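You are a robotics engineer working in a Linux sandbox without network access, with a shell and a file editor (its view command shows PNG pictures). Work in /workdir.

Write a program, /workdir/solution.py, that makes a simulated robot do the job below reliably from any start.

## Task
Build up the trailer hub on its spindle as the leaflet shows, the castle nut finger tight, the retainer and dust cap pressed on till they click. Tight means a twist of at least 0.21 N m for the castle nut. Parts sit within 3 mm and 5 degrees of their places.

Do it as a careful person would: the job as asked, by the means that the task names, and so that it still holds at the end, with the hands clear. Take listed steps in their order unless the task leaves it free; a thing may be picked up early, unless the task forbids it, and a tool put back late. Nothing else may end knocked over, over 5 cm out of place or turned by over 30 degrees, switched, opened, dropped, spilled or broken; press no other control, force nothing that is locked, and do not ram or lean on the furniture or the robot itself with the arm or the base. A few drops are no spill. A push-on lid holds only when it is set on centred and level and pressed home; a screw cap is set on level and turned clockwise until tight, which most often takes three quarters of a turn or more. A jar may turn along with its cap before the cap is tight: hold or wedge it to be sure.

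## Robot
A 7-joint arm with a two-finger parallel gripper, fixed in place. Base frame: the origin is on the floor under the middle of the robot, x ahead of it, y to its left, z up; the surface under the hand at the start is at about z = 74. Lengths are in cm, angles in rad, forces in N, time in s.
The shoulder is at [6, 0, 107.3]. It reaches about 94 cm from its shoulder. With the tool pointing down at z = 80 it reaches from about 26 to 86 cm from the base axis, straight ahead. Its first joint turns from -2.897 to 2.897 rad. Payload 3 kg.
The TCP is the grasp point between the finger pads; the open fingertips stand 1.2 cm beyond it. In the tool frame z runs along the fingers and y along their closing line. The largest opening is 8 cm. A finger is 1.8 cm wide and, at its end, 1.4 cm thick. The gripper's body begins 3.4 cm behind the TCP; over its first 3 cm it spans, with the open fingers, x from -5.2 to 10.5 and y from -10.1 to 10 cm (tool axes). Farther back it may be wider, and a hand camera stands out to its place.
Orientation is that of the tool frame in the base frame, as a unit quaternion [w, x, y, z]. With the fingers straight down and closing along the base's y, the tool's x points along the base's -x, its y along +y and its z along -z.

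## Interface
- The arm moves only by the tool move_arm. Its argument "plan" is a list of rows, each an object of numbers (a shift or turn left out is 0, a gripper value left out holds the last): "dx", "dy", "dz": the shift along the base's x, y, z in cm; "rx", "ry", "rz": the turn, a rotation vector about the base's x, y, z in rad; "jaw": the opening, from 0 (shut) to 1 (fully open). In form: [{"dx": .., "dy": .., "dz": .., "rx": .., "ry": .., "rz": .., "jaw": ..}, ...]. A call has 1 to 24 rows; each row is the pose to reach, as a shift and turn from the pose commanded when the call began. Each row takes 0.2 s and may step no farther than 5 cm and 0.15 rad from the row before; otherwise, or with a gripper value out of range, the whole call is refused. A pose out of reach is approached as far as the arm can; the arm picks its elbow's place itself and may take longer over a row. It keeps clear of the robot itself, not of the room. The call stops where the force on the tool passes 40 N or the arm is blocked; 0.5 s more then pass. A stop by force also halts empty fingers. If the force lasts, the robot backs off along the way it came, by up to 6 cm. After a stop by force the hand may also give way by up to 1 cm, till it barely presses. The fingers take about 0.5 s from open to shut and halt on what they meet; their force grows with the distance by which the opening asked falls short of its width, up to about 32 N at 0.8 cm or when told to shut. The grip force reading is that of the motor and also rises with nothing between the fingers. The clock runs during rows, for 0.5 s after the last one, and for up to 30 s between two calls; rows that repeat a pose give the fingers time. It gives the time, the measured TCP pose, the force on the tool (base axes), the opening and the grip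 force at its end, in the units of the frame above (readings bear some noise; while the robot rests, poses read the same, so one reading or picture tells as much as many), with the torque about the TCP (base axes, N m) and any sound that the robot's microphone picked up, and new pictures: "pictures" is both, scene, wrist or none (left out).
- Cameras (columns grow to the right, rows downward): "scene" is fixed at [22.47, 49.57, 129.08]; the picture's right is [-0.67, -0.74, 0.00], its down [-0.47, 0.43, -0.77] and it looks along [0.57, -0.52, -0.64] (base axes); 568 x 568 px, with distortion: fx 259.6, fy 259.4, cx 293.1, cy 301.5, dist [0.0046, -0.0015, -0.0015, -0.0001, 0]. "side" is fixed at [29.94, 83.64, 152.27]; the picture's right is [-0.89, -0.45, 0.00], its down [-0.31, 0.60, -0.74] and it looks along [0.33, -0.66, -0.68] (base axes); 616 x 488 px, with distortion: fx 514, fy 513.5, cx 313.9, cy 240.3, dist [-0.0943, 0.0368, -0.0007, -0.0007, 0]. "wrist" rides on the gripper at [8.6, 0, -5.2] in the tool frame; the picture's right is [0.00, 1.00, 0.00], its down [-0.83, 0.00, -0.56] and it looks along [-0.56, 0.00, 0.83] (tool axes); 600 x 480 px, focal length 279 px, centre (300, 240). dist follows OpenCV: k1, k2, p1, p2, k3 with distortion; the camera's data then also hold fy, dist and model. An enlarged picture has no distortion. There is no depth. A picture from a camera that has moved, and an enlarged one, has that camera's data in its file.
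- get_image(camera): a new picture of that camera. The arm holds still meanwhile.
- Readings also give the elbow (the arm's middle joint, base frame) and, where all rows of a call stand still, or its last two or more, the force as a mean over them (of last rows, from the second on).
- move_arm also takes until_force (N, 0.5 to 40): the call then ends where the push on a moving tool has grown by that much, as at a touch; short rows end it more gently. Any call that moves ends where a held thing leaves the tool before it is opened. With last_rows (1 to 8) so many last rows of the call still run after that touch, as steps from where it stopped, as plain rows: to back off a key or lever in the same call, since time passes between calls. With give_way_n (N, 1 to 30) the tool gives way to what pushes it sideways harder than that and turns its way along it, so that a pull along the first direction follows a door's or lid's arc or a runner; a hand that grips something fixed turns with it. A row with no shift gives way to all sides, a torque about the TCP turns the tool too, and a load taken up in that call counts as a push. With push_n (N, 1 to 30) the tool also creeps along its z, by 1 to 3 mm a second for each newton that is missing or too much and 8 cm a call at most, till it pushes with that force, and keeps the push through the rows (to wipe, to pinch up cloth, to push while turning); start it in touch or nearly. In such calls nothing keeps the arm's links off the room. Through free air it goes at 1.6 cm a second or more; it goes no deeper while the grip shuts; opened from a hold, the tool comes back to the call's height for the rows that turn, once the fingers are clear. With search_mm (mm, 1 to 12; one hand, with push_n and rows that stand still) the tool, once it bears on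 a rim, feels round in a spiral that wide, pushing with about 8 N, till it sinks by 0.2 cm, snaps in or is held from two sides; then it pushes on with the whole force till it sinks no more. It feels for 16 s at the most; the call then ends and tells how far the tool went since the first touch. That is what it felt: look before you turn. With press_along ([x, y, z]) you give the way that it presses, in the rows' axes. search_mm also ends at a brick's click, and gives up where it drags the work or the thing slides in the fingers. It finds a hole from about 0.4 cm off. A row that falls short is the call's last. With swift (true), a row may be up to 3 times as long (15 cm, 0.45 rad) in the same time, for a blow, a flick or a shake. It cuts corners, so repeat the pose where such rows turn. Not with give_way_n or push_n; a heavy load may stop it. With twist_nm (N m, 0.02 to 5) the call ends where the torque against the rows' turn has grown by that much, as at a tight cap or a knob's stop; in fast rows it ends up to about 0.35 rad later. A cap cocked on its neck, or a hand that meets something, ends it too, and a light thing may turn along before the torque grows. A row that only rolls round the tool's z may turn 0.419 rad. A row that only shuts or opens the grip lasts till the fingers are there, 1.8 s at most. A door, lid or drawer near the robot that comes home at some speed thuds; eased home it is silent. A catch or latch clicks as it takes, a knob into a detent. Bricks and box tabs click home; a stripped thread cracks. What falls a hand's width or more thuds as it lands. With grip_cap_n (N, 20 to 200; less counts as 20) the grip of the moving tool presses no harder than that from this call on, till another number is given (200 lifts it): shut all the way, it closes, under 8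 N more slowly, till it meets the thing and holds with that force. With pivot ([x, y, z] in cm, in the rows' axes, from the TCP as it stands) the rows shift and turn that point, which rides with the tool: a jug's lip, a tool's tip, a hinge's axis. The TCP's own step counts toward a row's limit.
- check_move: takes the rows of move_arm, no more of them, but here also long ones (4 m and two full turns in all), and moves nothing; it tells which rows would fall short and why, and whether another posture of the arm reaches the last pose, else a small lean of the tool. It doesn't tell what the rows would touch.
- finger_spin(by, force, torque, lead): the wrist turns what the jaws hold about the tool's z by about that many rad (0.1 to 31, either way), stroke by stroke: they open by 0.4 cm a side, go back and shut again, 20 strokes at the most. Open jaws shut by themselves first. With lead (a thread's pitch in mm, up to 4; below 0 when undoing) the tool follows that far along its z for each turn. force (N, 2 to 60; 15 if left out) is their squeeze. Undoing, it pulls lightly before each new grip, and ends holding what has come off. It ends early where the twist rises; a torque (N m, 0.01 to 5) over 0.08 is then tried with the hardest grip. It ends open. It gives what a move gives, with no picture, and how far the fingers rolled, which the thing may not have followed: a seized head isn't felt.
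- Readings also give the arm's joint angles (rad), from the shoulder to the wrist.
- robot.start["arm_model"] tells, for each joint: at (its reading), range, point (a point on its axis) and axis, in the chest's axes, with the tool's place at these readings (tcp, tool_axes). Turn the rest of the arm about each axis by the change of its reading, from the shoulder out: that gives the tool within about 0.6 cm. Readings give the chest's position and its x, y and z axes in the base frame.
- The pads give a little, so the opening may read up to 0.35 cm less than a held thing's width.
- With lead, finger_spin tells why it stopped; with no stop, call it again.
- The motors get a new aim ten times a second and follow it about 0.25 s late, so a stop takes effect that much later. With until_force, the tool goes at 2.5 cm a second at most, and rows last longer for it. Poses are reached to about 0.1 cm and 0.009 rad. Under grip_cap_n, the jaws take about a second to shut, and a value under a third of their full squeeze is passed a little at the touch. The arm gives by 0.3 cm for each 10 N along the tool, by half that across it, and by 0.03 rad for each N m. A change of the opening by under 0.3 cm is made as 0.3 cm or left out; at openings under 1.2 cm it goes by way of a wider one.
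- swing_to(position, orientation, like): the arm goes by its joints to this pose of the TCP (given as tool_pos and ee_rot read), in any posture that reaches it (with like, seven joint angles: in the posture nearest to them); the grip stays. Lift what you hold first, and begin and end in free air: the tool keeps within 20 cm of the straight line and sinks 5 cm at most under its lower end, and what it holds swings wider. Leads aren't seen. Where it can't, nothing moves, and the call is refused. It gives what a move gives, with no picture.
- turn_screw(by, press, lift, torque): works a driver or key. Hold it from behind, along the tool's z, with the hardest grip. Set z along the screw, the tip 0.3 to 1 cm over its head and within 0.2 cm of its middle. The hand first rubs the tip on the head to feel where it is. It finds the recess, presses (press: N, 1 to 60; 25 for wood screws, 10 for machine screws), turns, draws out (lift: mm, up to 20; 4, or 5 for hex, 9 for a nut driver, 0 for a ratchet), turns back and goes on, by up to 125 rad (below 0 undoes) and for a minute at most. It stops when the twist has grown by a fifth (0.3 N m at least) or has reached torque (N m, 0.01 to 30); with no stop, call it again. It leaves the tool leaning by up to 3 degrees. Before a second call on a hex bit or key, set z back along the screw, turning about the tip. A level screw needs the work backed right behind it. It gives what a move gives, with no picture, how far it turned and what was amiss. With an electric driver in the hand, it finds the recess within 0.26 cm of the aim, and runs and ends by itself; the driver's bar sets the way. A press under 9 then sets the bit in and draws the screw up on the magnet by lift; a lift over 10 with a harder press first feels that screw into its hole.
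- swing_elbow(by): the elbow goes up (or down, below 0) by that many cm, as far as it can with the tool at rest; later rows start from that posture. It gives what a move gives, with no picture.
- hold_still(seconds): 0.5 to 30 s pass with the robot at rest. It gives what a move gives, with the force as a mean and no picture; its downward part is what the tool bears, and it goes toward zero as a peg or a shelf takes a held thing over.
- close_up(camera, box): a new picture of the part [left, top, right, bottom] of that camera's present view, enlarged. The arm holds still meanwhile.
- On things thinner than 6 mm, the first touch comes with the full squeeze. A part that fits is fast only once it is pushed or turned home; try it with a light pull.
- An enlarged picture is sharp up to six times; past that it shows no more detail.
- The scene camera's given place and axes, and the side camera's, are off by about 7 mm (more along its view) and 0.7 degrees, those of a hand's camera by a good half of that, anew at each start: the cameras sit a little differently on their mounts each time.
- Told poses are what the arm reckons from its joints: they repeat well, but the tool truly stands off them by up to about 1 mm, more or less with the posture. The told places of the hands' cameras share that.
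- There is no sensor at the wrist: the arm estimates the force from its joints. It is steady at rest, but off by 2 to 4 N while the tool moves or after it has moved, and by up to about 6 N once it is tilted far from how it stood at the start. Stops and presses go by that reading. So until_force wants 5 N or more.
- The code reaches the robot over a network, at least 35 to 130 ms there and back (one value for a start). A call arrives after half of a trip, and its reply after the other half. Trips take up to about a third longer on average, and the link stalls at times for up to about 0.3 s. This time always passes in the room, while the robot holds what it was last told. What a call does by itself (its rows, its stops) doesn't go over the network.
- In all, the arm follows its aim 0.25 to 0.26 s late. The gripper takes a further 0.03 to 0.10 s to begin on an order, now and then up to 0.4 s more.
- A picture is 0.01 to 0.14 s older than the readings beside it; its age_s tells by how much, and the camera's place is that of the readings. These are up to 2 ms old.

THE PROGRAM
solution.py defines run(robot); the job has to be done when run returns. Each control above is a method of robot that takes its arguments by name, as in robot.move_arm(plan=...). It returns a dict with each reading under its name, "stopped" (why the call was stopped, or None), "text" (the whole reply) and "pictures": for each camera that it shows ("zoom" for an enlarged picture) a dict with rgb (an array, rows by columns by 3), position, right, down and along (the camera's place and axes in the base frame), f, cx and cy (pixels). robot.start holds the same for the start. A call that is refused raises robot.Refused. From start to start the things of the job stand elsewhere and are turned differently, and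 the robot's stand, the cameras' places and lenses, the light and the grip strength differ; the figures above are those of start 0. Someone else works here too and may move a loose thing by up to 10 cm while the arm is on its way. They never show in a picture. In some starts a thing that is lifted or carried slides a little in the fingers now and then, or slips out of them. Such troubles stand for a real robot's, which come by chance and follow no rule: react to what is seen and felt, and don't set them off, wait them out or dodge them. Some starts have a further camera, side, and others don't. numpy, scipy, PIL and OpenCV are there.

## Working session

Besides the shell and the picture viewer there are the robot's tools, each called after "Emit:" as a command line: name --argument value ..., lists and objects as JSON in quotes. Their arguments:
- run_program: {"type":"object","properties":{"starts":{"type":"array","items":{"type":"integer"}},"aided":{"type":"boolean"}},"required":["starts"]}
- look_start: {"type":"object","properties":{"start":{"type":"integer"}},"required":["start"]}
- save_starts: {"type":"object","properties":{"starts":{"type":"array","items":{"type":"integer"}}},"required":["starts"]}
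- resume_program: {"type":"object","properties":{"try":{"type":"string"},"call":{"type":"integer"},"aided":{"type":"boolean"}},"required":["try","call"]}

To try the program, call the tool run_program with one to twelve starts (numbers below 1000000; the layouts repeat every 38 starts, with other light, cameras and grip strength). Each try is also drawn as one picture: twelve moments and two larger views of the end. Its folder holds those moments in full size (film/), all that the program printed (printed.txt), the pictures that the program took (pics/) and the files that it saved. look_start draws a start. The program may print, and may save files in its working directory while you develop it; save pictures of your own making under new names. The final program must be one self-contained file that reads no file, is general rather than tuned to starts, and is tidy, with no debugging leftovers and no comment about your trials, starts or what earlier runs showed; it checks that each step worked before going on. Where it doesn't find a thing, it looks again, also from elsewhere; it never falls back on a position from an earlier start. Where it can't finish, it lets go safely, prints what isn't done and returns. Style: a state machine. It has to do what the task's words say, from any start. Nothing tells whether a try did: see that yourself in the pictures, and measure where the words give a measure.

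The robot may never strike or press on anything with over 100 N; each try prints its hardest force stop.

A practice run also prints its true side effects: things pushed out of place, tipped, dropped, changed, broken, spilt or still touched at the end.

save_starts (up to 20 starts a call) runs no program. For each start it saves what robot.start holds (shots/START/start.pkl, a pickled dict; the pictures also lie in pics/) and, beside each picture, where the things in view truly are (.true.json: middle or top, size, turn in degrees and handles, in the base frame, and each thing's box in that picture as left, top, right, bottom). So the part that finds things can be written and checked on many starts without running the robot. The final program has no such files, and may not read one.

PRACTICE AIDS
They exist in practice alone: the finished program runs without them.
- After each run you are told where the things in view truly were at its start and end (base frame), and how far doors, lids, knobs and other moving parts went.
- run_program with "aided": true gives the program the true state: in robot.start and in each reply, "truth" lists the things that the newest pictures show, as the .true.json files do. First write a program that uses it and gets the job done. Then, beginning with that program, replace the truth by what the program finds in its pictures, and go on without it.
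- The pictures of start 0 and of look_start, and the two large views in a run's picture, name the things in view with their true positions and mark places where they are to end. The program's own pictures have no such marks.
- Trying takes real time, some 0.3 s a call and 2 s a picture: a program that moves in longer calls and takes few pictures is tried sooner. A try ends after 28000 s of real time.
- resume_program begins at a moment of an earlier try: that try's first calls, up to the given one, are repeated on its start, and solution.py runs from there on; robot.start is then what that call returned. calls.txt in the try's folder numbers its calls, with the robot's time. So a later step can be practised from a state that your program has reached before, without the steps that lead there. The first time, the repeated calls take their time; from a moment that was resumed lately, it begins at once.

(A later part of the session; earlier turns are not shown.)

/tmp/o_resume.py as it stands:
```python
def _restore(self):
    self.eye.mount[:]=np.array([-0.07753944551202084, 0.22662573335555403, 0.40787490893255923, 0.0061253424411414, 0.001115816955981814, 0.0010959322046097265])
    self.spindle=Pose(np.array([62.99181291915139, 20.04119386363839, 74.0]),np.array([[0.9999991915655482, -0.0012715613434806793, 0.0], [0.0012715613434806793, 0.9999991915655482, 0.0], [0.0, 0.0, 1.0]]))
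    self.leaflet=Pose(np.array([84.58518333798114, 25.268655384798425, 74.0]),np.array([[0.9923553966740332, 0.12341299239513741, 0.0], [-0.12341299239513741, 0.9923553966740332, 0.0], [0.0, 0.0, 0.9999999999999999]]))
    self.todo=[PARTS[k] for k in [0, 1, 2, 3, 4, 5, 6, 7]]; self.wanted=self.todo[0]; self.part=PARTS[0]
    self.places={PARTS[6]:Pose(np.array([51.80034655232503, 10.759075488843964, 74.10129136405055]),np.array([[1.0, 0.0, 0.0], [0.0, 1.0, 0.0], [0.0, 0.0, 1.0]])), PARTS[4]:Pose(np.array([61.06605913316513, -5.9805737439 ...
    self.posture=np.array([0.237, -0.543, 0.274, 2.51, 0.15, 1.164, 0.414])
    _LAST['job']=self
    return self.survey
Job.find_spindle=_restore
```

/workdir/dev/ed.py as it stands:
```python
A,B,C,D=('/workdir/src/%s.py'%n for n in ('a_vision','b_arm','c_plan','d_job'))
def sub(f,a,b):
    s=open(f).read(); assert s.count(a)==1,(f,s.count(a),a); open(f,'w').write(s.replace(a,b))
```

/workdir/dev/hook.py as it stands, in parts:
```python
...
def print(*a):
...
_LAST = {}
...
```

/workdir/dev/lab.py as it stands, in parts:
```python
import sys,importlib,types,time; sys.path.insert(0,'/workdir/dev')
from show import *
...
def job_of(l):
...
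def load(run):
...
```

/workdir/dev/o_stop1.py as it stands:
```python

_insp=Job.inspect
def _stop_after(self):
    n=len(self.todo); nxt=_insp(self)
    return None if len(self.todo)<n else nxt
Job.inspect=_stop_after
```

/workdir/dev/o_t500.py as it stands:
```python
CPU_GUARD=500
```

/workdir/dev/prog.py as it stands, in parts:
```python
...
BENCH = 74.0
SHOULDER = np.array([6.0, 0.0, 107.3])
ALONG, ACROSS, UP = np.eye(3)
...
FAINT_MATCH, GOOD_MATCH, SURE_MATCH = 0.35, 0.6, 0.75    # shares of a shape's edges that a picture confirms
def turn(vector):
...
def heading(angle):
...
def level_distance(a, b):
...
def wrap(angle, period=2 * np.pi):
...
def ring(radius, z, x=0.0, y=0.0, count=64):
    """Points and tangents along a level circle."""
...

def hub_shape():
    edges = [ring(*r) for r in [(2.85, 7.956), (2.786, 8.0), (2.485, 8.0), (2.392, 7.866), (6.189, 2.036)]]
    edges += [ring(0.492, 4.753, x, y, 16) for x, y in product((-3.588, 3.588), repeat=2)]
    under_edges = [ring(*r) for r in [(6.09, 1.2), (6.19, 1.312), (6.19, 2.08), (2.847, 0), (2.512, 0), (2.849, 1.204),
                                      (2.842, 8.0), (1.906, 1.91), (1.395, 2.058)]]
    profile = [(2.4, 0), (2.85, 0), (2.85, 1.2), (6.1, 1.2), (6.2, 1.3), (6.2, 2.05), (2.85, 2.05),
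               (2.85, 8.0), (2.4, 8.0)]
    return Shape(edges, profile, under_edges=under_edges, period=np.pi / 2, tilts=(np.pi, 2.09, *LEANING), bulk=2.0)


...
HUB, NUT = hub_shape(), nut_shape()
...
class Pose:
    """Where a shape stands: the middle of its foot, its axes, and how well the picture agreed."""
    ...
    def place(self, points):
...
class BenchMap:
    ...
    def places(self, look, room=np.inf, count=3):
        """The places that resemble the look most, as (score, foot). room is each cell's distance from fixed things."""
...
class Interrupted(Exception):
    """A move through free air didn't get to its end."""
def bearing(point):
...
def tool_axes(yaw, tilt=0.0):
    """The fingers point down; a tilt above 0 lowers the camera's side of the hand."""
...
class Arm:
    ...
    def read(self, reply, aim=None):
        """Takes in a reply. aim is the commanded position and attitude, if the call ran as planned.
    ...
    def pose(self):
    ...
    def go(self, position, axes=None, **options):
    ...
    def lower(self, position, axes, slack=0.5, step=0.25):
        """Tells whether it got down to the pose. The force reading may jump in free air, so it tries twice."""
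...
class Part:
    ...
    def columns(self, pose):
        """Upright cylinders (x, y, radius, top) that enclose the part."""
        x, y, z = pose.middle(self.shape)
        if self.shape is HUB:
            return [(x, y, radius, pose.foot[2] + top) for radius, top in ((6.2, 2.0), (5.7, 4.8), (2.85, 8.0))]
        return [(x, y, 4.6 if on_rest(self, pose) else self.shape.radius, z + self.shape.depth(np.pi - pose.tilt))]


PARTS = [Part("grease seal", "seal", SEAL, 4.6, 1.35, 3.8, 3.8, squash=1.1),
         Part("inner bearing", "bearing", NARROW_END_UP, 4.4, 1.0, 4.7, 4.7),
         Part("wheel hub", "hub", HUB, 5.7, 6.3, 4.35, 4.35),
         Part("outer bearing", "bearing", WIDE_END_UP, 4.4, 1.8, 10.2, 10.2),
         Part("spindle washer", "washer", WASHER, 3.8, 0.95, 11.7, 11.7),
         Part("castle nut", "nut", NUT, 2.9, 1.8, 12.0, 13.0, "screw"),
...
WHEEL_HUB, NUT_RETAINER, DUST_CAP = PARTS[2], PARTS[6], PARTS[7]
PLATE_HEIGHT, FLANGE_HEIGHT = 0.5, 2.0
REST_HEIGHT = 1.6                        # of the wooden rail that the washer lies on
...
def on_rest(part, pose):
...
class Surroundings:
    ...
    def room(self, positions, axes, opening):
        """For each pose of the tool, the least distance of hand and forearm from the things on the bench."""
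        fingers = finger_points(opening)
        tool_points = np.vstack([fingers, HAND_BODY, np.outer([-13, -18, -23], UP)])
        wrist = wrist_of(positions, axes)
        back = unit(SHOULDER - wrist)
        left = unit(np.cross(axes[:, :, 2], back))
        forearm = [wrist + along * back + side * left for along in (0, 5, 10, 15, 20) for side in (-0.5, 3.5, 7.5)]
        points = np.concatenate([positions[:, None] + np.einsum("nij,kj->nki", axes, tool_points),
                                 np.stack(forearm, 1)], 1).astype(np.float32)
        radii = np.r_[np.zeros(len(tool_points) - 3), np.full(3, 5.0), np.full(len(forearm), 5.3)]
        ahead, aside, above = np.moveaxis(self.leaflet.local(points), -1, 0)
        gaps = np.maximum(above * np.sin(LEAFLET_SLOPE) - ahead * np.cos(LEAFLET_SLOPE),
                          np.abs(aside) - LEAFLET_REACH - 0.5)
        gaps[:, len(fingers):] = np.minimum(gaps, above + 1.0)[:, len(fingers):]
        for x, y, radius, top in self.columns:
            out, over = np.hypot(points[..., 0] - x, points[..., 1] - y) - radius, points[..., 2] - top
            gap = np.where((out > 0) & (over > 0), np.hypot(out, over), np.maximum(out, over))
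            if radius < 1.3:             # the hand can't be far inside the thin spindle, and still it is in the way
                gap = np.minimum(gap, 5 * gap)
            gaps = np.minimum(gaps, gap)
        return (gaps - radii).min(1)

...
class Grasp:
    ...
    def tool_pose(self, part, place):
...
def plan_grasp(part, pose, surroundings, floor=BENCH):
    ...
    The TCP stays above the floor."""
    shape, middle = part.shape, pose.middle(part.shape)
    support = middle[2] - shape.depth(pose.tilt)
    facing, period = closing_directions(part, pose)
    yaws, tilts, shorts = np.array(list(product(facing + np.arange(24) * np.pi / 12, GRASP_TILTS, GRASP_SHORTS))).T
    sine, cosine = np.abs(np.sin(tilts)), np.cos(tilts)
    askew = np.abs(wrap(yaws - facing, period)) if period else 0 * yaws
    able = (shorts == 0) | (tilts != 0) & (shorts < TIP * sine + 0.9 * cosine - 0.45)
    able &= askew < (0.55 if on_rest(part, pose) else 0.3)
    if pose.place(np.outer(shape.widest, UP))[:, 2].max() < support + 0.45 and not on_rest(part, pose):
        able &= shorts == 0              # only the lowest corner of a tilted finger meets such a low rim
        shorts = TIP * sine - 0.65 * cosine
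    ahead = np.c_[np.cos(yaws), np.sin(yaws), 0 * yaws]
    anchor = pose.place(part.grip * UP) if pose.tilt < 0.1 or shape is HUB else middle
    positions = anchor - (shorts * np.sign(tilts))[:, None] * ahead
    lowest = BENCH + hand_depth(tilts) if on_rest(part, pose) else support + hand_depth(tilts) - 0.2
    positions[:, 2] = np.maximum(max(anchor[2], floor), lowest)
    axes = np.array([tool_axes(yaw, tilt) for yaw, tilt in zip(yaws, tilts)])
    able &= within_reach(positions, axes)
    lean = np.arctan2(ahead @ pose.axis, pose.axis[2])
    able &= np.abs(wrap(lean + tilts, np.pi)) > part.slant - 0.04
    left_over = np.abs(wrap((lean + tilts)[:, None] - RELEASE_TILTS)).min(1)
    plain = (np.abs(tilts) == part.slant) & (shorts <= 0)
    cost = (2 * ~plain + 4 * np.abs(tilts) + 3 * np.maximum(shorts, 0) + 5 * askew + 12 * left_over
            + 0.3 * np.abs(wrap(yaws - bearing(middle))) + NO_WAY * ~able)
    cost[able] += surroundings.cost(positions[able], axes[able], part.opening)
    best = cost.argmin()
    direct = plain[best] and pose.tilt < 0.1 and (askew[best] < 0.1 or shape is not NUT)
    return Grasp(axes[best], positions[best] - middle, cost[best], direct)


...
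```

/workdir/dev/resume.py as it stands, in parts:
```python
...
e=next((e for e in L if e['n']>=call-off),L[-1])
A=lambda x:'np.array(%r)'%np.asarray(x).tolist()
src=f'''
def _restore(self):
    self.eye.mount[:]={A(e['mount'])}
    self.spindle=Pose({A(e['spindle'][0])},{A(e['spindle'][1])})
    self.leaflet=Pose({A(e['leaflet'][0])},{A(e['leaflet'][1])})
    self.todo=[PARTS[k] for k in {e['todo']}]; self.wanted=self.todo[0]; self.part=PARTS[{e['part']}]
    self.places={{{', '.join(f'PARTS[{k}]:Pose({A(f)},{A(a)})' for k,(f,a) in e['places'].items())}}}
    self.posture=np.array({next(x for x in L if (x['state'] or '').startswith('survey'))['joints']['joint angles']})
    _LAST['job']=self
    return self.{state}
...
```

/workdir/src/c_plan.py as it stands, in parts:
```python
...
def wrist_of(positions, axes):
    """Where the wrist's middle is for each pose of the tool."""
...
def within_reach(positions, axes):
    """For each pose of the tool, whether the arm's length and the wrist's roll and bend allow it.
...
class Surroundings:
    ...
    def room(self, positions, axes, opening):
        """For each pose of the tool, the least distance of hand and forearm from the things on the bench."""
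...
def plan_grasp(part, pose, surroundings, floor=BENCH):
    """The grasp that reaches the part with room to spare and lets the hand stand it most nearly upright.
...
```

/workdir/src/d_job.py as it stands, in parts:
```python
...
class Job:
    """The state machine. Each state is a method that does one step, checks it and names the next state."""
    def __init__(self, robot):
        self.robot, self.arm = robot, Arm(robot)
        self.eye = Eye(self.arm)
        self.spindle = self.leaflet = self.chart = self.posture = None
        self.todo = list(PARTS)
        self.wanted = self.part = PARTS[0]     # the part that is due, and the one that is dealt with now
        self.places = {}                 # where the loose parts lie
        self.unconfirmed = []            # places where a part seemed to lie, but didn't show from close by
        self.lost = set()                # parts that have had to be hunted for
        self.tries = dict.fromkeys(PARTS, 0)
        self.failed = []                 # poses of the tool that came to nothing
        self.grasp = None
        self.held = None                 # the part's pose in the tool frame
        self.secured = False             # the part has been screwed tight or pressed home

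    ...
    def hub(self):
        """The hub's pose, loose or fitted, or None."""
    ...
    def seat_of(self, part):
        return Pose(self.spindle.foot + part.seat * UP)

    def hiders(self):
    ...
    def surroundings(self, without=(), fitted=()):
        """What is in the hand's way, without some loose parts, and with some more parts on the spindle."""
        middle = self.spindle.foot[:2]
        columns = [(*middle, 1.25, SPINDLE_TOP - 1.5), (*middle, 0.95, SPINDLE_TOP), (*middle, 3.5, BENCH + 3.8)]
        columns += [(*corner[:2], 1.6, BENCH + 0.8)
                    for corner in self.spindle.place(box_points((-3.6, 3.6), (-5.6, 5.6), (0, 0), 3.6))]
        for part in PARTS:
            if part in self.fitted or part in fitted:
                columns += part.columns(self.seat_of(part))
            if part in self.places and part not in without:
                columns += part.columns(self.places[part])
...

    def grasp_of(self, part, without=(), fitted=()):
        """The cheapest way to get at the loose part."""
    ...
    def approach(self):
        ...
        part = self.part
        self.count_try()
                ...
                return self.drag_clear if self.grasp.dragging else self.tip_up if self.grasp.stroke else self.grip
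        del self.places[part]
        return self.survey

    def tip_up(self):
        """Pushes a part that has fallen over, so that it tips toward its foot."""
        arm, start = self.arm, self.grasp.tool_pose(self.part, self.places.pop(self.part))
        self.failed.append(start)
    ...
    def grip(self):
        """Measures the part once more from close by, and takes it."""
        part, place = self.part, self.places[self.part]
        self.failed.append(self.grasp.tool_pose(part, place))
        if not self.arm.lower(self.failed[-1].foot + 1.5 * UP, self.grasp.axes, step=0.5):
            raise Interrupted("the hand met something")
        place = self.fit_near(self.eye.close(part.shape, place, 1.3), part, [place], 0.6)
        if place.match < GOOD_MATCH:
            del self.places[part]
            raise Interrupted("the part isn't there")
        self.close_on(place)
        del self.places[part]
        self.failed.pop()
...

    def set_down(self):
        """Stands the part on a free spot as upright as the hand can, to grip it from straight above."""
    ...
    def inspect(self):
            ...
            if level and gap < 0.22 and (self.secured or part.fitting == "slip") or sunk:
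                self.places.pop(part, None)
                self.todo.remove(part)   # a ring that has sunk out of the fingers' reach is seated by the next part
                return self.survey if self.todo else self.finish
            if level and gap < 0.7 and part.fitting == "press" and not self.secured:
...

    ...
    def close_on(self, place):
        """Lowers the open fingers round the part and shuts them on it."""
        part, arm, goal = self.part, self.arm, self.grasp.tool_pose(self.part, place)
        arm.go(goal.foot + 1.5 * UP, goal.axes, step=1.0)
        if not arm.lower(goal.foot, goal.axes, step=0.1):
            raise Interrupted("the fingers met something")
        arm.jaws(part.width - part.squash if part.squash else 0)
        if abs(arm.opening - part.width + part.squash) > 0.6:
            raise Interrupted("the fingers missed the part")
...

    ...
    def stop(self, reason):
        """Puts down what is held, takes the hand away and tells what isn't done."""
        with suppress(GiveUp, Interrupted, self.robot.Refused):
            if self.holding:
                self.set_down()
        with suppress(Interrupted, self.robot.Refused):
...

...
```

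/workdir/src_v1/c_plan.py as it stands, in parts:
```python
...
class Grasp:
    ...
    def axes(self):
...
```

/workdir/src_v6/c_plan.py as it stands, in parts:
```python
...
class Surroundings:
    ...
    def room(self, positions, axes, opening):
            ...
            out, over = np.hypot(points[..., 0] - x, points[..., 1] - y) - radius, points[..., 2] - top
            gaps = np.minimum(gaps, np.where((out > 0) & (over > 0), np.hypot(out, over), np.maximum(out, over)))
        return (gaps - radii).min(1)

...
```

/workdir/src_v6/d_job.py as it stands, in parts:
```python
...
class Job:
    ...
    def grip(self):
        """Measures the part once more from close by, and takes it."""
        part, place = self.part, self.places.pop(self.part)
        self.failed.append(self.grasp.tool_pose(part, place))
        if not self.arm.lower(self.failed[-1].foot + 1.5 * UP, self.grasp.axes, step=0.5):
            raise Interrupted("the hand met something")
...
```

```bash
cd /workdir && cp src_v6/*.py src/ && cat > /tmp/e4.py <<'E'
import sys; sys.path.insert(0,'/workdir/dev')
from ed import *
sub(C,'''            gaps = np.minimum(gaps, np.where((out > 0) & (over > 0), np.hypot(out, over), np.maximum(out, over)))
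''','''            gap = np.where((out > 0) & (over > 0), np.hypot(out, over), np.maximum(out, over))
            if radius < 1.3:             # no point lies far inside a thin post, and yet it stops the hand
                gap = np.minimum(gap, 4 * gap)
            gaps = np.minimum(gaps, gap)
''')
sub(C,"PLATE_HEIGHT, FLANGE_HEIGHT = 0.5, 2.0","PLATE_HEIGHT, FLANGE_HEIGHT = 0.8, 2.0")
sub(D,"(*corner[:2], 1.6, BENCH + 0.8)","(*corner[:2], 1.6, BENCH + PLATE_HEIGHT)")
sub(C,'''        if self.shape is HUB:
            return [(x, y, radius, pose.foot[2] + top) for radius, top in ((6.2, 2.0), (5.7, 4.8), (2.85, 8.0))]
''','''        if self.shape is HUB:            # its studs make a ring, unless it has been seen standing upright
            studs = [(*stud[:2], 0.9) for stud in pose.place(STUDS)] if pose.match and pose.tilt < 0.1 else [(x, y, 5.7)]
            z = pose.foot[2]
            return [(x, y, 6.2, z + FLANGE_HEIGHT), (x, y, 2.85, z + HUB.height)] + [(*stud, z + 4.8) for stud in studs]
''')
sub(A,'''def hub_shape():
''','''STUDS = np.array(list(product((-3.588, 3.588), (-3.588, 3.588), [4.753])))    # their tops, on the hub


def hub_shape():
''')
sub(A,"[ring(0.492, 4.753, x, y, 16) for x, y in product((-3.588, 3.588), repeat=2)]","[ring(0.492, z, x, y, 16) for x, y, z in STUDS]")
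sub(C,'''    able &= askew < (0.55 if on_rest(part, pose) else 0.3)
''','''    too_askew = askew > (0.55 if on_rest(part, pose) else 0.3)
    able &= ~too_askew | (0.1 < np.sin(pose.tilt) < 0.6)    # a part that just leans gives way to the fingers
''')
sub(C,"+ 5 * askew + 12 * left_over\n","+ 5 * askew + 8 * too_askew\n")
sub(C,"            + 0.3 * np.abs(wrap(yaws - bearing(middle)))","            + 12 * left_over + 0.3 * np.abs(wrap(yaws - bearing(middle)))")
sub(D,'''        self.places = {}                 # where the loose parts lie
''','''        self.places = {}                 # where the loose parts lie
        self.seen_fitted = {}            # how the fitted ones were seen to sit
''')
sub(D,'''        return Pose(self.spindle.foot + part.seat * UP)
''','''        seen = self.seen_fitted.get(part, self.spindle)
        return Pose(self.spindle.foot + part.seat * UP, turn(seen.yaw * UP), seen.match)
''')
sub(D,'''                self.places.pop(part, None)
                self.todo''','''                self.places.pop(part, None)
                self.seen_fitted[part] = pose
                self.todo''')
sub(D,'''        part, place = self.part, self.places.pop(self.part)
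        self.failed.append(self.grasp.tool_pose(part, place))
        if not self.arm.lower(''','''        part, place = self.part, self.places[self.part]
        self.failed.append(self.grasp.tool_pose(part, place))
        if not self.arm.lower(''')
sub(D,'''        if place.match < GOOD_MATCH:
            raise Interrupted("the part isn't there")
        self.close_on(place)
        self.failed.pop()
''','''        del self.places[part]
        if place.match < GOOD_MATCH:
            raise Interrupted("the part isn't there")
        self.close_on(place)
        self.failed.pop()
''')
sub(D,'''        """Lowers the open fingers round the part and shuts them on it."""
''','''        """Lowers the open fingers round the part and shuts them on it. If they don't get all the way down,
        they may still take its top, or at least shove it off what it leans on."""
''')
sub(D,'''        if not arm.lower(goal.foot, goal.axes, step=0.1):
            raise Interrupted("the fingers met something")
''','''        if not arm.lower(goal.foot, goal.axes, step=0.1):
            arm.go(arm.position + 0.15 * UP)
            self.grasp.direct = False
''')
E
python /tmp/e4.py && python dev/build.py && awk 'length>120' dev/prog.py; grep -n "seat_of" src/d_job.py | cut -c1-140; cat > /tmp/t1.py <<'E'
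import sys; sys.path.insert(0,'/workdir/dev')
from lab import *
for run,i,k in (('102_start135',32,0),('102_start205',66,0),('102_start204',29,0),('102_start140',159,5),('102_start136',65,2)):
    L=load(run); l=L[i]; j,v=job_of(l); f=max(l['fits'],key=lambda f:f['match']); part=PARTS[k]
    j.seen_fitted={}
    for q in j.places.values(): q.match=0.8
    if k==5:
        h=[f for e in L[:i] if (e['state'] or '').startswith('inspect wheel') for f in e['fits']][-1]; j.seen_fitted[WHEEL_HUB]=Pose(h['foot'],h['axes'],h['match']); print(j.hub.place(STUDS))
    j.places[part]=Pose(f['foot'],f['axes']); t=time.time()
    g=j.grasp_of(part); print(run,'grasp',g.cost,g.shift,g.axes[:,2],g.axes[:,1],time.time()-t)
E
python /tmp/t1.py
```

```text
built 1738
            studs = [(*stud[:2], 0.9) for stud in pose.place(STUDS)] if pose.match and pose.tilt < 0.1 else [(x, y, 5.7)]
74:        return self.seat_of(WHEEL_HUB) if WHEEL_HUB in self.fitted else self.places.get(WHEEL_HUB)
88:    def seat_of(self, part):
94:        return [(SPINDLE.inside, self.spindle)] + [(part.shape.inside, self.seat_of(part)) for part in self.fitted]
113:                columns += part.columns(self.seat_of(part))
246:        shape, seat = part.shape, self.seat_of(part)
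254:        shape, seat = part.shape, self.seat_of(part)
460:        top = max([SPINDLE_TOP] + [self.seat_of(other).foot[2] + other.shape.height for other in self.fitted])
501:        top = self.seat_of(self.part).place((self.part.shape.height + TIP) * UP)
522:        gap, level = pose.foot[2] - self.seat_of(part).foot[2], pose.tilt < 0.07
102_start135 grasp 19.29333888270285 [0.   0.   0.06] [ 0.55  0.   -0.84] [-0.01  1.    0.  ] 0.19199800491333008
102_start205 grasp 36.87374164487504 [0.46 0.65 0.24] [-0.48 -0.69 -0.54] [-0.82  0.57  0.  ] 0.18828487396240234
102_start204 grasp 4.8620866426286975 [0. 0. 0.] [ 0.  0. -1.] [-1.    0.03  0.  ] 0.17118525505065918
[[61.14 20.19 83.1 ]
 [58.23 26.75 83.1 ]
 [67.7  23.11 83.1 ]
 [64.78 29.66 83.1 ]]
102_start140 grasp 18.344966300957893 [0.   0.   0.91] [ 0.21  0.05 -0.98] [-0.23  0.97  0.  ] 0.14956974983215332
102_start136 grasp 1011.0 [ 0.02 -4.22  6.58] [ 0.  0. -1.] [1. 0. 0.] 0.19115447998046875
```

```bash
cd /workdir && cat > /tmp/e5.py <<'E'
import sys; sys.path.insert(0,'/workdir/dev')
from ed import *
sub(C,'''            studs = [(*stud[:2], 0.9) for stud in pose.place(STUDS)] if pose.match and pose.tilt < 0.1 else [(x, y, 5.7)]
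            z = pose.foot[2]
''','''            z, known = pose.foot[2], pose.match > 0 and pose.tilt < 0.1
            studs = [(*stud[:2], 0.9) for stud in pose.place(STUDS)] if known else [(x, y, 5.7)]
''')
E
python /tmp/e5.py; python dev/build.py; cat > /tmp/t2.py <<'E'
import sys; sys.path.insert(0,'/workdir/dev')
from lab import *
L=load('102_start136'); l=L[65]; j,v=job_of(l); f=max(l['fits'],key=lambda f:f['match']); j.seen_fitted={}
p=j.places[WHEEL_HUB]=Pose(f['foot'],f['axes']); print(p.foot,p.axis)
g=j.grasp_of(WHEEL_HUB); st=g.tool_pose(WHEEL_HUB,p).foot; path=np.array([st]+[st+s for s in g.stroke]); print(path[::4]); print(level_distance(path,SHOULDER)[::4])
for lean in (0,.3,.6,.75,.8):
    ax=np.tile(turn(lean*np.cross(heading(bearing(st)),UP))@tool_axes(1.57),(len(path),1,1))
    print(lean,np.linalg.norm(wrist_of(path,ax)-SHOULDER,axis=1)[::4],within_reach(path,ax).astype(int), j.surroundings([WHEEL_HUB]).room(path,ax,0).min())
g=plan_grasp(WHEEL_HUB,p,j.surroundings([WHEEL_HUB])); print(g.cost,g.axes[:,2])
E
python /tmp/t2.py;  python dev/resume.py 102_start135 55 survey dev/o_stop1.py dev/o_t500.py
```

```text
built 1738
[67.14 58.34 80.28] [ 0.   -0.87 -0.49]
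[[67.17 50.64 84.88]
 [67.15 55.52 86.25]
 [67.13 59.73 86.86]
 [67.11 63.89 86.01]
 [67.1  67.53 83.81]]
[79.41 82.6  85.47 88.41 91.06]
0 [70.63 73.8  76.67 79.62 82.31] [1 0 0 0 0 0 0 0 0 0 0 0 0 0 0 0 0] 11.986744470083163
0.3 [65.1  68.19 71.04 74.04 76.86] [1 1 1 1 1 1 1 1 1 0 0 0 0 0 0 0 0] 11.156105041503906
0.6 [61.33 64.28 67.06 70.12 73.08] [1 1 1 1 1 1 1 1 1 1 1 1 1 1 1 0 0] 8.072029113769531
0.75 [60.34 63.18 65.92 68.99 72.02] [1 1 1 1 1 1 1 1 1 1 1 1 1 1 1 1 0] 6.605033874511719
0.8 [60.16 62.96 65.67 68.75 71.8 ] [1 1 1 1 1 1 1 1 1 1 1 1 1 1 1 1 0] 6.135444641113281
10.659924815289369 [-0.    0.55 -0.84]
built 1759
```

Emit:
resume_program --try "102_start135" --call 55

```text
start 135: the program ran to its end; ended at 228 s after 55 calls; force stops 0; side effects: none; picture: runs/106_start135/film.png
truly, at the start (base frame, cm): grease seal middle [42.3, 31.0, 74.4], turned 123.0 degrees; taper bearing middle [54.3, 30.7, 74.7], turned 31.0 degrees; wheel hub middle [72.6, 42.3, 78.0], turned -177.0 degrees; taper bearing middle [65.7, 2.0, 74.8], turned 72.0 degrees; spindle washer middle [61.2, -6.1, 75.7], turned 89.0 degrees; castle nut middle [54.0, 22.5, 74.9], turned -8.0 degrees; nut retainer middle [51.9, 10.7, 74.5], turned -117.0 degrees; dust cap middle [75.2, 30.2, 75.6], turned 51.0 degrees; washer rest middle [61.2, -6.1, 74.8], turned -1.0 degrees
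truly, at the end (base frame, cm): grease seal middle [63.0, 20.0, 78.2], turned 121.0 degrees; taper bearing middle [54.3, 30.7, 74.7], turned 31.0 degrees; wheel hub middle [72.6, 42.3, 78.0], turned -177.0 degrees; taper bearing middle [65.7, 2.0, 74.8], turned 72.0 degrees; spindle washer middle [61.2, -6.1, 75.7], turned 89.0 degrees; castle nut middle [53.9, 22.5, 74.9], turned -8.0 degrees; nut retainer middle [51.9, 10.7, 74.5], turned -117.0 degrees; dust cap middle [75.2, 30.2, 75.6], turned 51.0 degrees; washer rest middle [61.2, -6.1, 74.8], turned -1.0 degrees; leaflet middle [93.9, 23.8, 87.3], turned -97.0 degrees
END t 227.8 calls 55 pictures 13 cpu 34
```

```bash
cd /workdir && python - <<'E'
s=open('dev/resume.py').read()
s=s.replace("Pose({A(f)},{A(a)})","Pose({A(f)},{A(a)},0.8)")
s=s.replace("src=f'''","H=[f for x in L if x['n']<=e['n'] and (x['state'] or '').startswith('inspect wheel') for f in x['fits']]\nHUBSEEN=f\"self.seen_fitted[WHEEL_HUB]=Pose({A(H[-1]['foot'])},{A(H[-1]['axes'])},0.8)\" if H and 2 not in e['todo'] else 'pass'\nsrc=f'''")
s=s.replace("    _LAST['job']=self\n","    {HUBSEEN}\n    _LAST['job']=self\n")
open('dev/resume.py','w').write(s)
E
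python dev/resume.py 102_start205 97 choose dev/o_stop1.py dev/o_t500.py; cat /tmp/o_resume.py | cut -c1-200
```

```text
built 1760

def _restore(self):
    self.eye.mount[:]=np.array([0.16432330896550817, -0.03895110849525815, -0.2919674274962509, -0.001344263599875046, -0.004291030878488374, 0.002082318924626564])
    self.spindle=Pose(np.array([63.04495146212109, 20.00853922396619, 74.0]),np.array([[0.9999954153271122, 0.003028089291355526, 0.0], [-0.003028089291355526, 0.9999954153271122, 0.0], [0.0, 0.0, 1.0
    self.leaflet=Pose(np.array([82.24244096496855, 19.150403577310474, 74.0]),np.array([[0.9974111401718659, -0.07190978696295988, 0.0], [0.07190978696295988, 0.9974111401718659, 0.0], [0.0, 0.0, 1.0]
    self.todo=[PARTS[k] for k in [0, 1, 2, 3, 4, 5, 6, 7]]; self.wanted=self.todo[0]; self.part=PARTS[0]
    self.places={PARTS[6]:Pose(np.array([70.95223272936197, 11.620856789735951, 74.0292112685228]),np.array([[1.0, 0.0, 0.0], [0.0, 1.0, 0.0], [0.0, 0.0, 1.0]]),0.8), PARTS[4]:Pose(np.array([59.987757
    self.posture=np.array([0.487, -0.52, 0.052, 2.51, 0.03, 1.154, 0.522])
    pass
    _LAST['job']=self
    return self.choose
Job.find_spindle=_restore
```

Emit:
resume_program --try "102_start205" --call 97

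```text
start 205: the program ran to its end; ended at 527 s after 2 calls; force stops 0; side effects: none; picture: runs/107_start205/film.png
truly, at the start (base frame, cm): grease seal middle [46.6, 38.4, 74.4], turned 101.0 degrees; taper bearing middle [72.8, 32.4, 74.7], turned -28.0 degrees; wheel hub middle [53.2, 21.0, 78.0], turned 45.0 degrees; taper bearing middle [51.1, 2.7, 74.8], turned 68.0 degrees; spindle washer middle [60.1, 2.9, 75.7], turned 119.0 degrees; castle nut middle [74.0, 25.5, 74.9], turned 44.0 degrees; nut retainer middle [71.2, 11.6, 74.5], turned -52.0 degrees; dust cap middle [70.8, -2.8, 75.6], turned -162.0 degrees; washer rest middle [60.1, 2.9, 74.8], turned 29.0 degrees
truly, at the end (base frame, cm): grease seal middle [57.9, 24.8, 76.6], turned 105.0 degrees; taper bearing middle [72.8, 32.4, 74.7], turned -28.0 degrees; wheel hub middle [53.2, 21.0, 78.0], turned 45.0 degrees; taper bearing middle [51.1, 2.7, 74.8], turned 68.0 degrees; spindle washer middle [60.1, 2.9, 75.7], turned 119.0 degrees; castle nut middle [74.0, 25.5, 74.9], turned 44.0 degrees; nut retainer middle [71.2, 11.6, 74.5], turned -52.0 degrees; dust cap middle [70.8, -2.8, 75.6], turned -162.0 degrees; washer rest middle [60.1, 2.9, 74.8], turned 29.0 degrees; leaflet middle [91.8, 20.1, 87.3], turned -85.0 degrees
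Stopped: Part(name='grease seal', look='seal', shape=<<run_path>.Shape object at 0x7f51087db820>, width=4.6, grip=1.35, seat=3.8, touch=3.8, fitting='slip', squash=1.1, slant=0.0). Not fitted: grease 
END t 527.4 calls 2 pictures 1 cpu 1
```

```bash
cd /workdir && cat > dev/addplace.py <<'E'
"""addplace.py RUN LOGIDX PARTNO: override that adds the best fit of that log entry as the part's place."""
import sys,pickle,numpy as np
l=pickle.load(open(f'/workdir/runs/{sys.argv[1]}/log.pkl','rb'))[int(sys.argv[2])]; f=max(l['fits'],key=lambda f:f['match'])
open('/tmp/o_place.py','w').write(f'''
_r0=Job.find_spindle
def _r1(self):
    s=_r0(self); self.places[PARTS[{sys.argv[3]}]]=Pose(np.array({f['foot'].tolist()}),np.array({f['axes'].tolist()}),0.9); self.lost.add(PARTS[{sys.argv[3]}]); return s
Job.find_spindle=_r1
''')
E
python dev/addplace.py 102_start205 42 0; python dev/resume.py 102_start205 97 choose /tmp/o_place.py dev/o_stop1.py dev/o_t500.py
```

```text
built 1766
```

Emit:
resume_program --try "102_start205" --call 97

```text
start 205: the program crashed; ended at 543 s after 11 calls; force stops 0; side effects: hub body is still touched; picture: runs/108_start205/film.png
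truly, at the start (base frame, cm): grease seal middle [46.6, 38.4, 74.4], turned 101.0 degrees; taper bearing middle [72.8, 32.4, 74.7], turned -28.0 degrees; wheel hub middle [53.2, 21.0, 78.0], turned 45.0 degrees; taper bearing middle [51.1, 2.7, 74.8], turned 68.0 degrees; spindle washer middle [60.1, 2.9, 75.7], turned 119.0 degrees; castle nut middle [74.0, 25.5, 74.9], turned 44.0 degrees; nut retainer middle [71.2, 11.6, 74.5], turned -52.0 degrees; dust cap middle [70.8, -2.8, 75.6], turned -162.0 degrees; washer rest middle [60.1, 2.9, 74.8], turned 29.0 degrees
truly, at the end (base frame, cm): grease seal middle [58.9, 25.0, 77.2], turned 117.0 degrees; taper bearing middle [72.8, 32.4, 74.7], turned -28.0 degrees; wheel hub middle [53.1, 21.0, 80.0], turned 45.0 degrees; taper bearing middle [51.1, 2.7, 74.8], turned 68.0 degrees; spindle washer middle [60.1, 2.9, 75.7], turned 119.0 degrees; castle nut middle [74.0, 25.5, 74.9], turned 44.0 degrees; nut retainer middle [71.2, 11.6, 74.5], turned -52.0 degrees; dust cap middle [70.8, -2.8, 75.6], turned -162.0 degrees; washer rest middle [60.1, 2.9, 74.8], turned 29.0 degrees; leaflet middle [91.8, 20.1, 87.3], turned -85.0 degrees
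END t 542.8 calls 11 pictures 3 cpu 4
Traceback (most recent call last):
  File "solution.py", line 1025, in run
    state = state()
  File "solution.py", line 1718, in state
    return f(self)
  File "solution.py", line 1403, in set_down
    pose = plan_set_down(self.part, self.held, arm.pose, self.chart, surroundings)
  File "solution.py", line 963, in plan_set_down
    grid, radius = chart.grid[::10, ::10], level_distance(chart.grid[::10, ::10], SHOULDER)
                   ^^^^^^^^^^
AttributeError: 'NoneType' object has no attribute 'grid'

During handling of the above exception, another exception occurred:

Traceback (most recent call last):
  File "solution.py", line 1735, in run
    job.run()
    ~~~~~~~^^
  File "solution.py", line 1030, in run
    self.stop(reason)
    ~~~~~~~~~^^^^^^^^
  File "solution.py", line 1604, in stop
    self.set_down()
    ~~~~~~~~~~~~~^^
  File "solution.py", line 1718, in state
    return f(self)
  File "solution.py", line 1403, in set_down
    pose = plan_set_down(self.part, self.held, arm.pose, self.chart, surroundings)
  File "solution.py", line 963, in plan_set_down
    grid, radius = chart.grid[::10, ::10], level_distance(chart.grid[::10, ::10], SHOULDER)
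                   ^^^^^^^^^^
AttributeError: 'NoneType' object has no attribute 'grid'
```

```bash
cd /workdir && awk '!/^    (fit|fallen)/ || $NF>0.6' runs/108_start205/dev.txt | cut -c1-150 | grep -v -e choose -e 'recover' | head -70
```

```text
[1] t=None approach wheel hub p [63.11 20.01 99.17] op 6.91
    fit[1] HUB [53.22 21.03 73.98] tilt 0.0 m 0.87 
    grasp roll 0.10 tilt -0.00 shift [0.  0.  2.3] cost 2.1 direct True
[5] t=530.9 grip wheel hub p [53.15 21.06 87.24] op 7.7
    fit[2] HUB [53.2  21.01 73.96] tilt 0.0 m 0.93 
[11] t=542.8 set_down wheel hub p [53.19 20.99 82.25] op 5.65 held [-0.   -0.    6.29] [ 0.  0. -1.]
[11] t=542.8 set_down wheel hub p [53.19 20.99 82.25] op 5.65 held [-0.   -0.    6.29] [ 0.  0. -1.]
END t 542.8 calls 11 pictures 3 cpu 4
```

```bash
cd /workdir && python - <<'E'
import sys; sys.path.insert(0,'/workdir/dev')
from ed import *
sub(D,"with suppress(GiveUp, Interrupted, self.robot.Refused):\n            if self.holding:\n                self.set_down()","with suppress(Exception):\n            if self.holding:\n                self.set_down()")
E
python dev/resume.py 102_start205 97 survey /tmp/o_place.py dev/o_stop1.py dev/o_t500.py
```

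```text
built 1766
```

Emit:
resume_program --try "102_start205" --call 97

```text
start 205: the program ran to its end; ended at 693 s after 88 calls; force stops 1, the hardest at 44 N; side effects: none; picture: runs/109_start205/film.png
truly, at the start (base frame, cm): grease seal middle [46.6, 38.4, 74.4], turned 101.0 degrees; taper bearing middle [72.8, 32.4, 74.7], turned -28.0 degrees; wheel hub middle [53.2, 21.0, 78.0], turned 45.0 degrees; taper bearing middle [51.1, 2.7, 74.8], turned 68.0 degrees; spindle washer middle [60.1, 2.9, 75.7], turned 119.0 degrees; castle nut middle [74.0, 25.5, 74.9], turned 44.0 degrees; nut retainer middle [71.2, 11.6, 74.5], turned -52.0 degrees; dust cap middle [70.8, -2.8, 75.6], turned -162.0 degrees; washer rest middle [60.1, 2.9, 74.8], turned 29.0 degrees
truly, at the end (base frame, cm): grease seal middle [63.0, 20.0, 78.2], turned 152.0 degrees; taper bearing middle [72.8, 32.4, 74.7], turned -28.0 degrees; wheel hub middle [43.7, 42.8, 78.0], turned 63.0 degrees; taper bearing middle [51.1, 2.7, 74.8], turned 68.0 degrees; spindle washer middle [60.1, 2.9, 75.7], turned 119.0 degrees; castle nut middle [74.0, 25.5, 74.9], turned 44.0 degrees; nut retainer middle [71.2, 11.6, 74.5], turned -52.0 degrees; dust cap middle [70.8, -2.8, 75.6], turned -162.0 degrees; washer rest middle [60.1, 2.9, 74.8], turned 29.0 degrees; leaflet middle [91.8, 20.1, 87.3], turned -85.0 degrees
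END t 693.0 calls 88 pictures 19 cpu 51
```

```bash
cd /workdir && awk '!/^    (fit|fallen)/ || $NF>0.6' runs/109_start205/dev.txt | cut -c1-150 | grep -v -e choose -e 'recover' | head -70
```

```text
[1] t=None survey grease seal p [63.11 20.01 99.17] op 6.91
    leaflet [19.2 -0.8  0. ] 0.075 0.0
[4] t=530.2 approach wheel hub p [ 39.    20.09 109.95] op 6.91
    fit[2] HUB [53.21 21.03 73.96] tilt 0.0 m 0.90 
    grasp roll 0.10 tilt -0.00 shift [0.  0.  2.3] cost 2.1 direct True
[8] t=535.6 grip wheel hub p [53.16 21.02 87.25] op 7.7
    fit[3] HUB [53.23 21.02 73.96] tilt 0.0 m 0.93 
[14] t=547.4 set_down wheel hub p [53.2  20.99 82.2 ] op 5.65 held [-0.    0.02  6.3 ] [ 0. -0. -1.]
      18 move_arm {'until_force': 6} p [43.75, 42.8, 80.29] F [-0.9, 0.1, -6.1] op 5.65 {"row 15: touch; the commanded pose now lies on the row's line
[21] t=560.9 survey wheel hub p [43.7  42.79 83.24] op 7.99
    fit[5] HUB [43.75 42.79 74.03] tilt 0.0 m 0.88 
[25] t=564.6 approach grease seal p [ 38.99  20.03 109.99] op 7.99
    fallen[6] SEAL [57.39 24.17 74.58] tilt 15.8 m 0.95 
    fallen[7] SEAL [57.39 24.14 74.57] tilt 15.8 m 0.94 
    grasp roll -0.69 tilt -0.00 shift [0. 0. 0.] cost 14.1 direct False
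[33] t=592.1 grip grease seal p [57.23 24.14 82.07] op 6.61
    fit[8] SEAL [57.39 24.16 74.53] tilt 16.0 m 0.96 
      37 move_arm {'until_force': 6} p [57.32, 24.15, 75.25] F [-1.0, 0.4, -0.1] op 6.61 {"row 16: touch; the commanded pose now lies on the row's lin
      38 move_arm {} p [57.39, 25.22, 75.25] F [0.3, 2.6, -3.1] op 4.09 {'row 1: the force on the tool passed its limit at 44 N (the readings 
[40] t=623.9 set_down grease seal p [57.48 25.18 77.33] op 3.35 held [-0.27  0.03  0.73] [ 0.26 -0.06 -0.96]
      44 move_arm {'until_force': 6} p [43.38, 19.94, 75.43] F [-1.7, 0.4, -0.1] op 3.35 {"row 15: touch; the commanded pose now lies on the row's lin
[47] t=636.4 survey grease seal p [44.   20.35 78.33] op 6.86
    fit[10] SEAL [43.2  19.94 74.09] tilt 0.0 m 0.84 
[51] t=640.1 approach grease seal p [ 39.05  20.12 109.95] op 6.86
    fit[11] SEAL [43.23 19.86 73.96] tilt 0.0 m 0.91 
    grasp roll -0.00 tilt -0.00 shift [0.  0.  0.9] cost 0.0 direct True
[55] t=646.1 grip grease seal p [43.18 20.02 82.47] op 6.55
    fit[12] SEAL [43.23 19.87 73.91] tilt 0.0 m 0.97 
[61] t=656.2 carry grease seal p [43.21 19.88 77.23] op 3.55 held [-0.02  0.    1.32] [-0. -0. -1.]
      62 move_arm {} p [43.17, 19.87, 82.58] F [-1.3, 1.4, -2.0] op 3.53 {'row 2: the held thing left the tool'}
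   !! Interrupted stopped in row 2: the held thing left the tool; the commanded pose is now the measured one
[64] t=659.4 survey grease seal p [43.08 19.84 93.13] op 6.91
    fit[14] SEAL [43.17 19.96 74.08] tilt 0.0 m 0.84 
[67] t=661.1 approach grease seal p [ 39.06  20.09 109.99] op 6.91
    fit[15] SEAL [43.21 19.88 74.  ] tilt 0.0 m 0.91 
    grasp roll 0.00 tilt -0.00 shift [0.  0.  0.9] cost 0.0 direct True
[71] t=666.7 grip grease seal p [43.18 19.94 82.42] op 6.62
    fit[16] SEAL [43.21 19.87 73.95] tilt 0.0 m 0.97 
[77] t=677.2 carry grease seal p [43.24 19.85 77.31] op 3.37 held [-0.04 -0.    1.38] [-0.    0.01 -1.  ]
    fit[17] SEAL [63.   19.98 90.79] tilt 1.0 m 0.95 
[80] t=680.7 put_on grease seal p [63.1  20.04 92.12] op 3.37 held [ 0.11 -0.01  1.33] [-0.01  0.   -1.  ]
[83] t=688.9 release grease seal p [63.2  20.07 84.16] op 4.37 held [ 0.11 -0.01  1.33] [-0.01  0.   -1.  ]
[85] t=690.6 inspect grease seal p [63.19 20.09 84.17] op 6.88
    fit[18] SEAL [62.99 20.   77.83] tilt 0.4 m 0.90 
END t 693.0 calls 88 pictures 19 cpu 51
```

```bash
cd /workdir && python dev/addplace.py 102_start140 141 5; python dev/resume.py 102_start140 353 survey /tmp/o_place.py dev/o_stop1.py dev/o_t500.py; grep seen_fitted /tmp/o_resume.py | cut -c1-150
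```

```text
built 1766
    self.seen_fitted[WHEEL_HUB]=Pose(np.array([62.98262135130149, 24.93123255230214, 78.35983778708109]),np.array([[0.913704345932922, -0.406312962432
```

Emit:
resume_program --try "102_start140" --call 353

```text
start 140: the program crashed; ended at 1812 s after 60 calls; force stops 0; side effects: none; picture: runs/110_start140/film.png
truly, at the start (base frame, cm): grease seal middle [72.0, 41.4, 74.4], turned -75.0 degrees; taper bearing middle [77.6, 25.7, 74.7], turned -119.0 degrees; wheel hub middle [51.4, 37.4, 78.0], turned -56.0 degrees; taper bearing middle [66.3, 11.6, 74.8], turned 92.0 degrees; spindle washer middle [43.6, 2.1, 75.7], turned 77.0 degrees; castle nut middle [49.3, 17.5, 74.9], turned 166.0 degrees; nut retainer middle [57.6, 1.5, 74.5], turned -10.0 degrees; dust cap middle [78.8, 17.5, 75.6], turned -12.0 degrees
truly, at the end (base frame, cm): grease seal middle [63.0, 25.0, 78.2], turned -82.0 degrees; taper bearing middle [63.0, 25.0, 79.5], turned 133.0 degrees; wheel hub middle [62.9, 25.0, 82.4], turned -63.0 degrees; taper bearing middle [63.0, 25.0, 85.0], turned 27.0 degrees; spindle washer middle [63.0, 25.0, 85.9], turned 118.0 degrees; castle nut middle [58.6, 22.7, 81.4], turned 165.0 degrees; nut retainer middle [57.6, 1.5, 74.5], turned -10.0 degrees; dust cap middle [78.8, 17.5, 75.6], turned -12.0 degrees; leaflet middle [94.6, 25.2, 87.3], turned -90.0 degrees; washer rest middle [43.6, 2.1, 74.8], turned -13.0 degrees
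END t 1806.4 calls 60 pictures 28 cpu 515
Traceback (most recent call last):
  File "solution.py", line 1025, in run
    state = state()
  File "solution.py", line 1762, in _stop_after
    n=len(self.todo); nxt=_insp(self)
                          ~~~~~^^^^^^
  File "solution.py", line 1718, in state
    return f(self)
  File "solution.py", line 1490, in inspect
    pose = self.sight_fitted(part)
  File "solution.py", line 1243, in sight_fitted
    self.arm.travel(at_height(self.spindle.foot, CLEAR_HEIGHT + 1), self.work_axes(roll), CLEAR_HEIGHT)
    ~~~~~~~~~~~~~~~^^^^^^^^^^^^^^^^^^^^^^^^^^^^^^^^^^^^^^^^^^^^^^^^^^^^^^^^^^^^^^^^^^^^^^^^^^^^^^^^^^^^
  File "solution.py", line 640, in travel
    self.go(position, axes, settle=2)
    ~~~~~~~^^^^^^^^^^^^^^^^^^^^^^^^^^
  File "solution.py", line 618, in go
    stopped = self.move(position, axes, **options)
  File "solution.py", line 611, in move
    return self.follow(aims + [goal] * settle, **options)
           ~~~~~~~~~~~^^^^^^^^^^^^^^^^^^^^^^^^^^^^^^^^^^^
  File "solution.py", line 601, in follow
    return self.read(self.robot.move_arm(plan=plan, **options), aims[-1])["stopped"]
                     ~~~~~~~~~~~~~~~~~~~^^^^^^^^^^^^^^^^^^^^^^
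  File "solution.py", line 1652, in call
    if _tm.process_time() > CPU_GUARD: raise SystemError('cpu guard')
                                       ^^^^^^^^^^^^^^^^^^^^^^^^^^^^^^
SystemError: cpu guard

During handling of the above exception, another exception occurred:

Traceback (most recent call last):
  File "solution.py", line 1735, in run
    job.run()
    ~~~~~~~^^
  File "solution.py", line 1030, in run
    self.stop(reason)
    ~~~~~~~~~^^^^^^^^
  File "solution.py", line 1608, in stop
    self.let_go()
    ~~~~~~~~~~~^^
  File "solution.py", line 1586, in let_go
    arm.jaws(self.part.width + 2.3)
    ~~~~~~~~^^^^^^^^^^^^^^^^^^^^^^^
  File "solution.py", line 576, in jaws
    if not self.read(self.robot.move_arm(plan=plan), self.aim)["stopped"]:
                     ~~~~~~~~~~~~~~~~~~~^^^^^^^^^^^
  File "solution.py", line 1652, in call
    if _tm.process_time() > CPU_GUARD: raise SystemError('cpu guard')
                                       ^^^^^^^^^^^^^^^^^^^^^^^^^^^^^^
SystemError: cpu guard
```

```bash
cd /workdir && awk '!/^    (fit|fallen)/ || $NF>0.6' runs/110_start140/dev.txt | cut -c1-150 | grep -v -e choose -e 'recover' | head -70
```

```text
[1] t=None survey castle nut p [62.97 24.95 99.08] op 5.18
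    leaflet [22.   0.4  0. ] -0.025 0.0
[4] t=1511.3 approach castle nut p [ 38.98  24.88 110.03] op 5.18
    fit[2] NUT [58.89 22.95 80.44] tilt 0.0 m 0.93 
    grasp roll -0.18 tilt 0.12 shift [0.   0.   0.91] cost 19.5 direct False
[8] t=1516.3 grip castle nut p [58.88 22.95 89.27] op 4.9
      9 move_arm {'until_force': 6} p [58.87, 22.97, 84.32] F [-0.9, -2.2, 2.3] op 4.86 {"row 12: touch; the commanded pose now lies on the row's line
      10 move_arm {'until_force': 12} p [58.92, 22.93, 84.32] F [0.6, 0.0, 0.5] op 4.9 {"row 2: touch; the commanded pose now lies on the row's line, 
   !! Interrupted the hand met something
[12] t=1523.0 inspect castle nut p [58.86 22.92 93.11] op 5.18
[24] t=1608.1 survey castle nut p [62.96 24.9  94.09] op 5.18
[26] t=1647.5 approach castle nut p [ 38.96  24.85 109.92] op 5.18
    fit[13] NUT [58.78 22.97 80.46] tilt 0.0 m 0.94 
    grasp roll 0.88 tilt 0.12 shift [-0.11 -0.38  0.91] cost 23.5 direct False
[30] t=1653.7 grip castle nut p [58.77 22.57 89.25] op 4.86
      31 move_arm {'until_force': 6} p [58.78, 22.51, 87.53] F [0.0, 1.3, 2.1] op 4.86 {"row 5: touch; the commanded pose now lies on the row's line, 
      32 move_arm {'until_force': 12} p [58.77, 22.51, 87.52] F [0.2, 0.0, 2.2] op 4.86 {"row 3: touch; the commanded pose now lies on the row's line,
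   !! Interrupted the hand met something
[34] t=1659.4 inspect castle nut p [58.72 22.57 93.01] op 5.15
[46] t=1751.9 survey castle nut p [62.96 24.95 94.07] op 5.15
[48] t=1793.0 approach castle nut p [ 38.94  24.91 110.  ] op 5.15
    fit[24] NUT [58.63 22.77 80.43] tilt 0.0 m 0.95 
    grasp roll -0.19 tilt 0.22 shift [0.   0.   0.91] cost 21.9 direct False
[52] t=1797.5 grip castle nut p [58.81 22.95 89.27] op 4.86
      53 move_arm {'until_force': 6} p [58.64, 22.85, 84.34] F [-1.1, -1.7, 3.1] op 4.86 {"row 12: touch; the commanded pose now lies on the row's lin
      54 move_arm {'until_force': 12} p [58.63, 22.84, 84.32] F [-0.5, 0.5, 1.2] op 4.86 {"row 2: touch; the commanded pose now lies on the row's line
   !! Interrupted the hand met something
[56] t=1804.9 inspect castle nut p [58.66 22.78 93.01] op 5.18
END t 1806.4 calls 60 pictures 28 cpu 515
```

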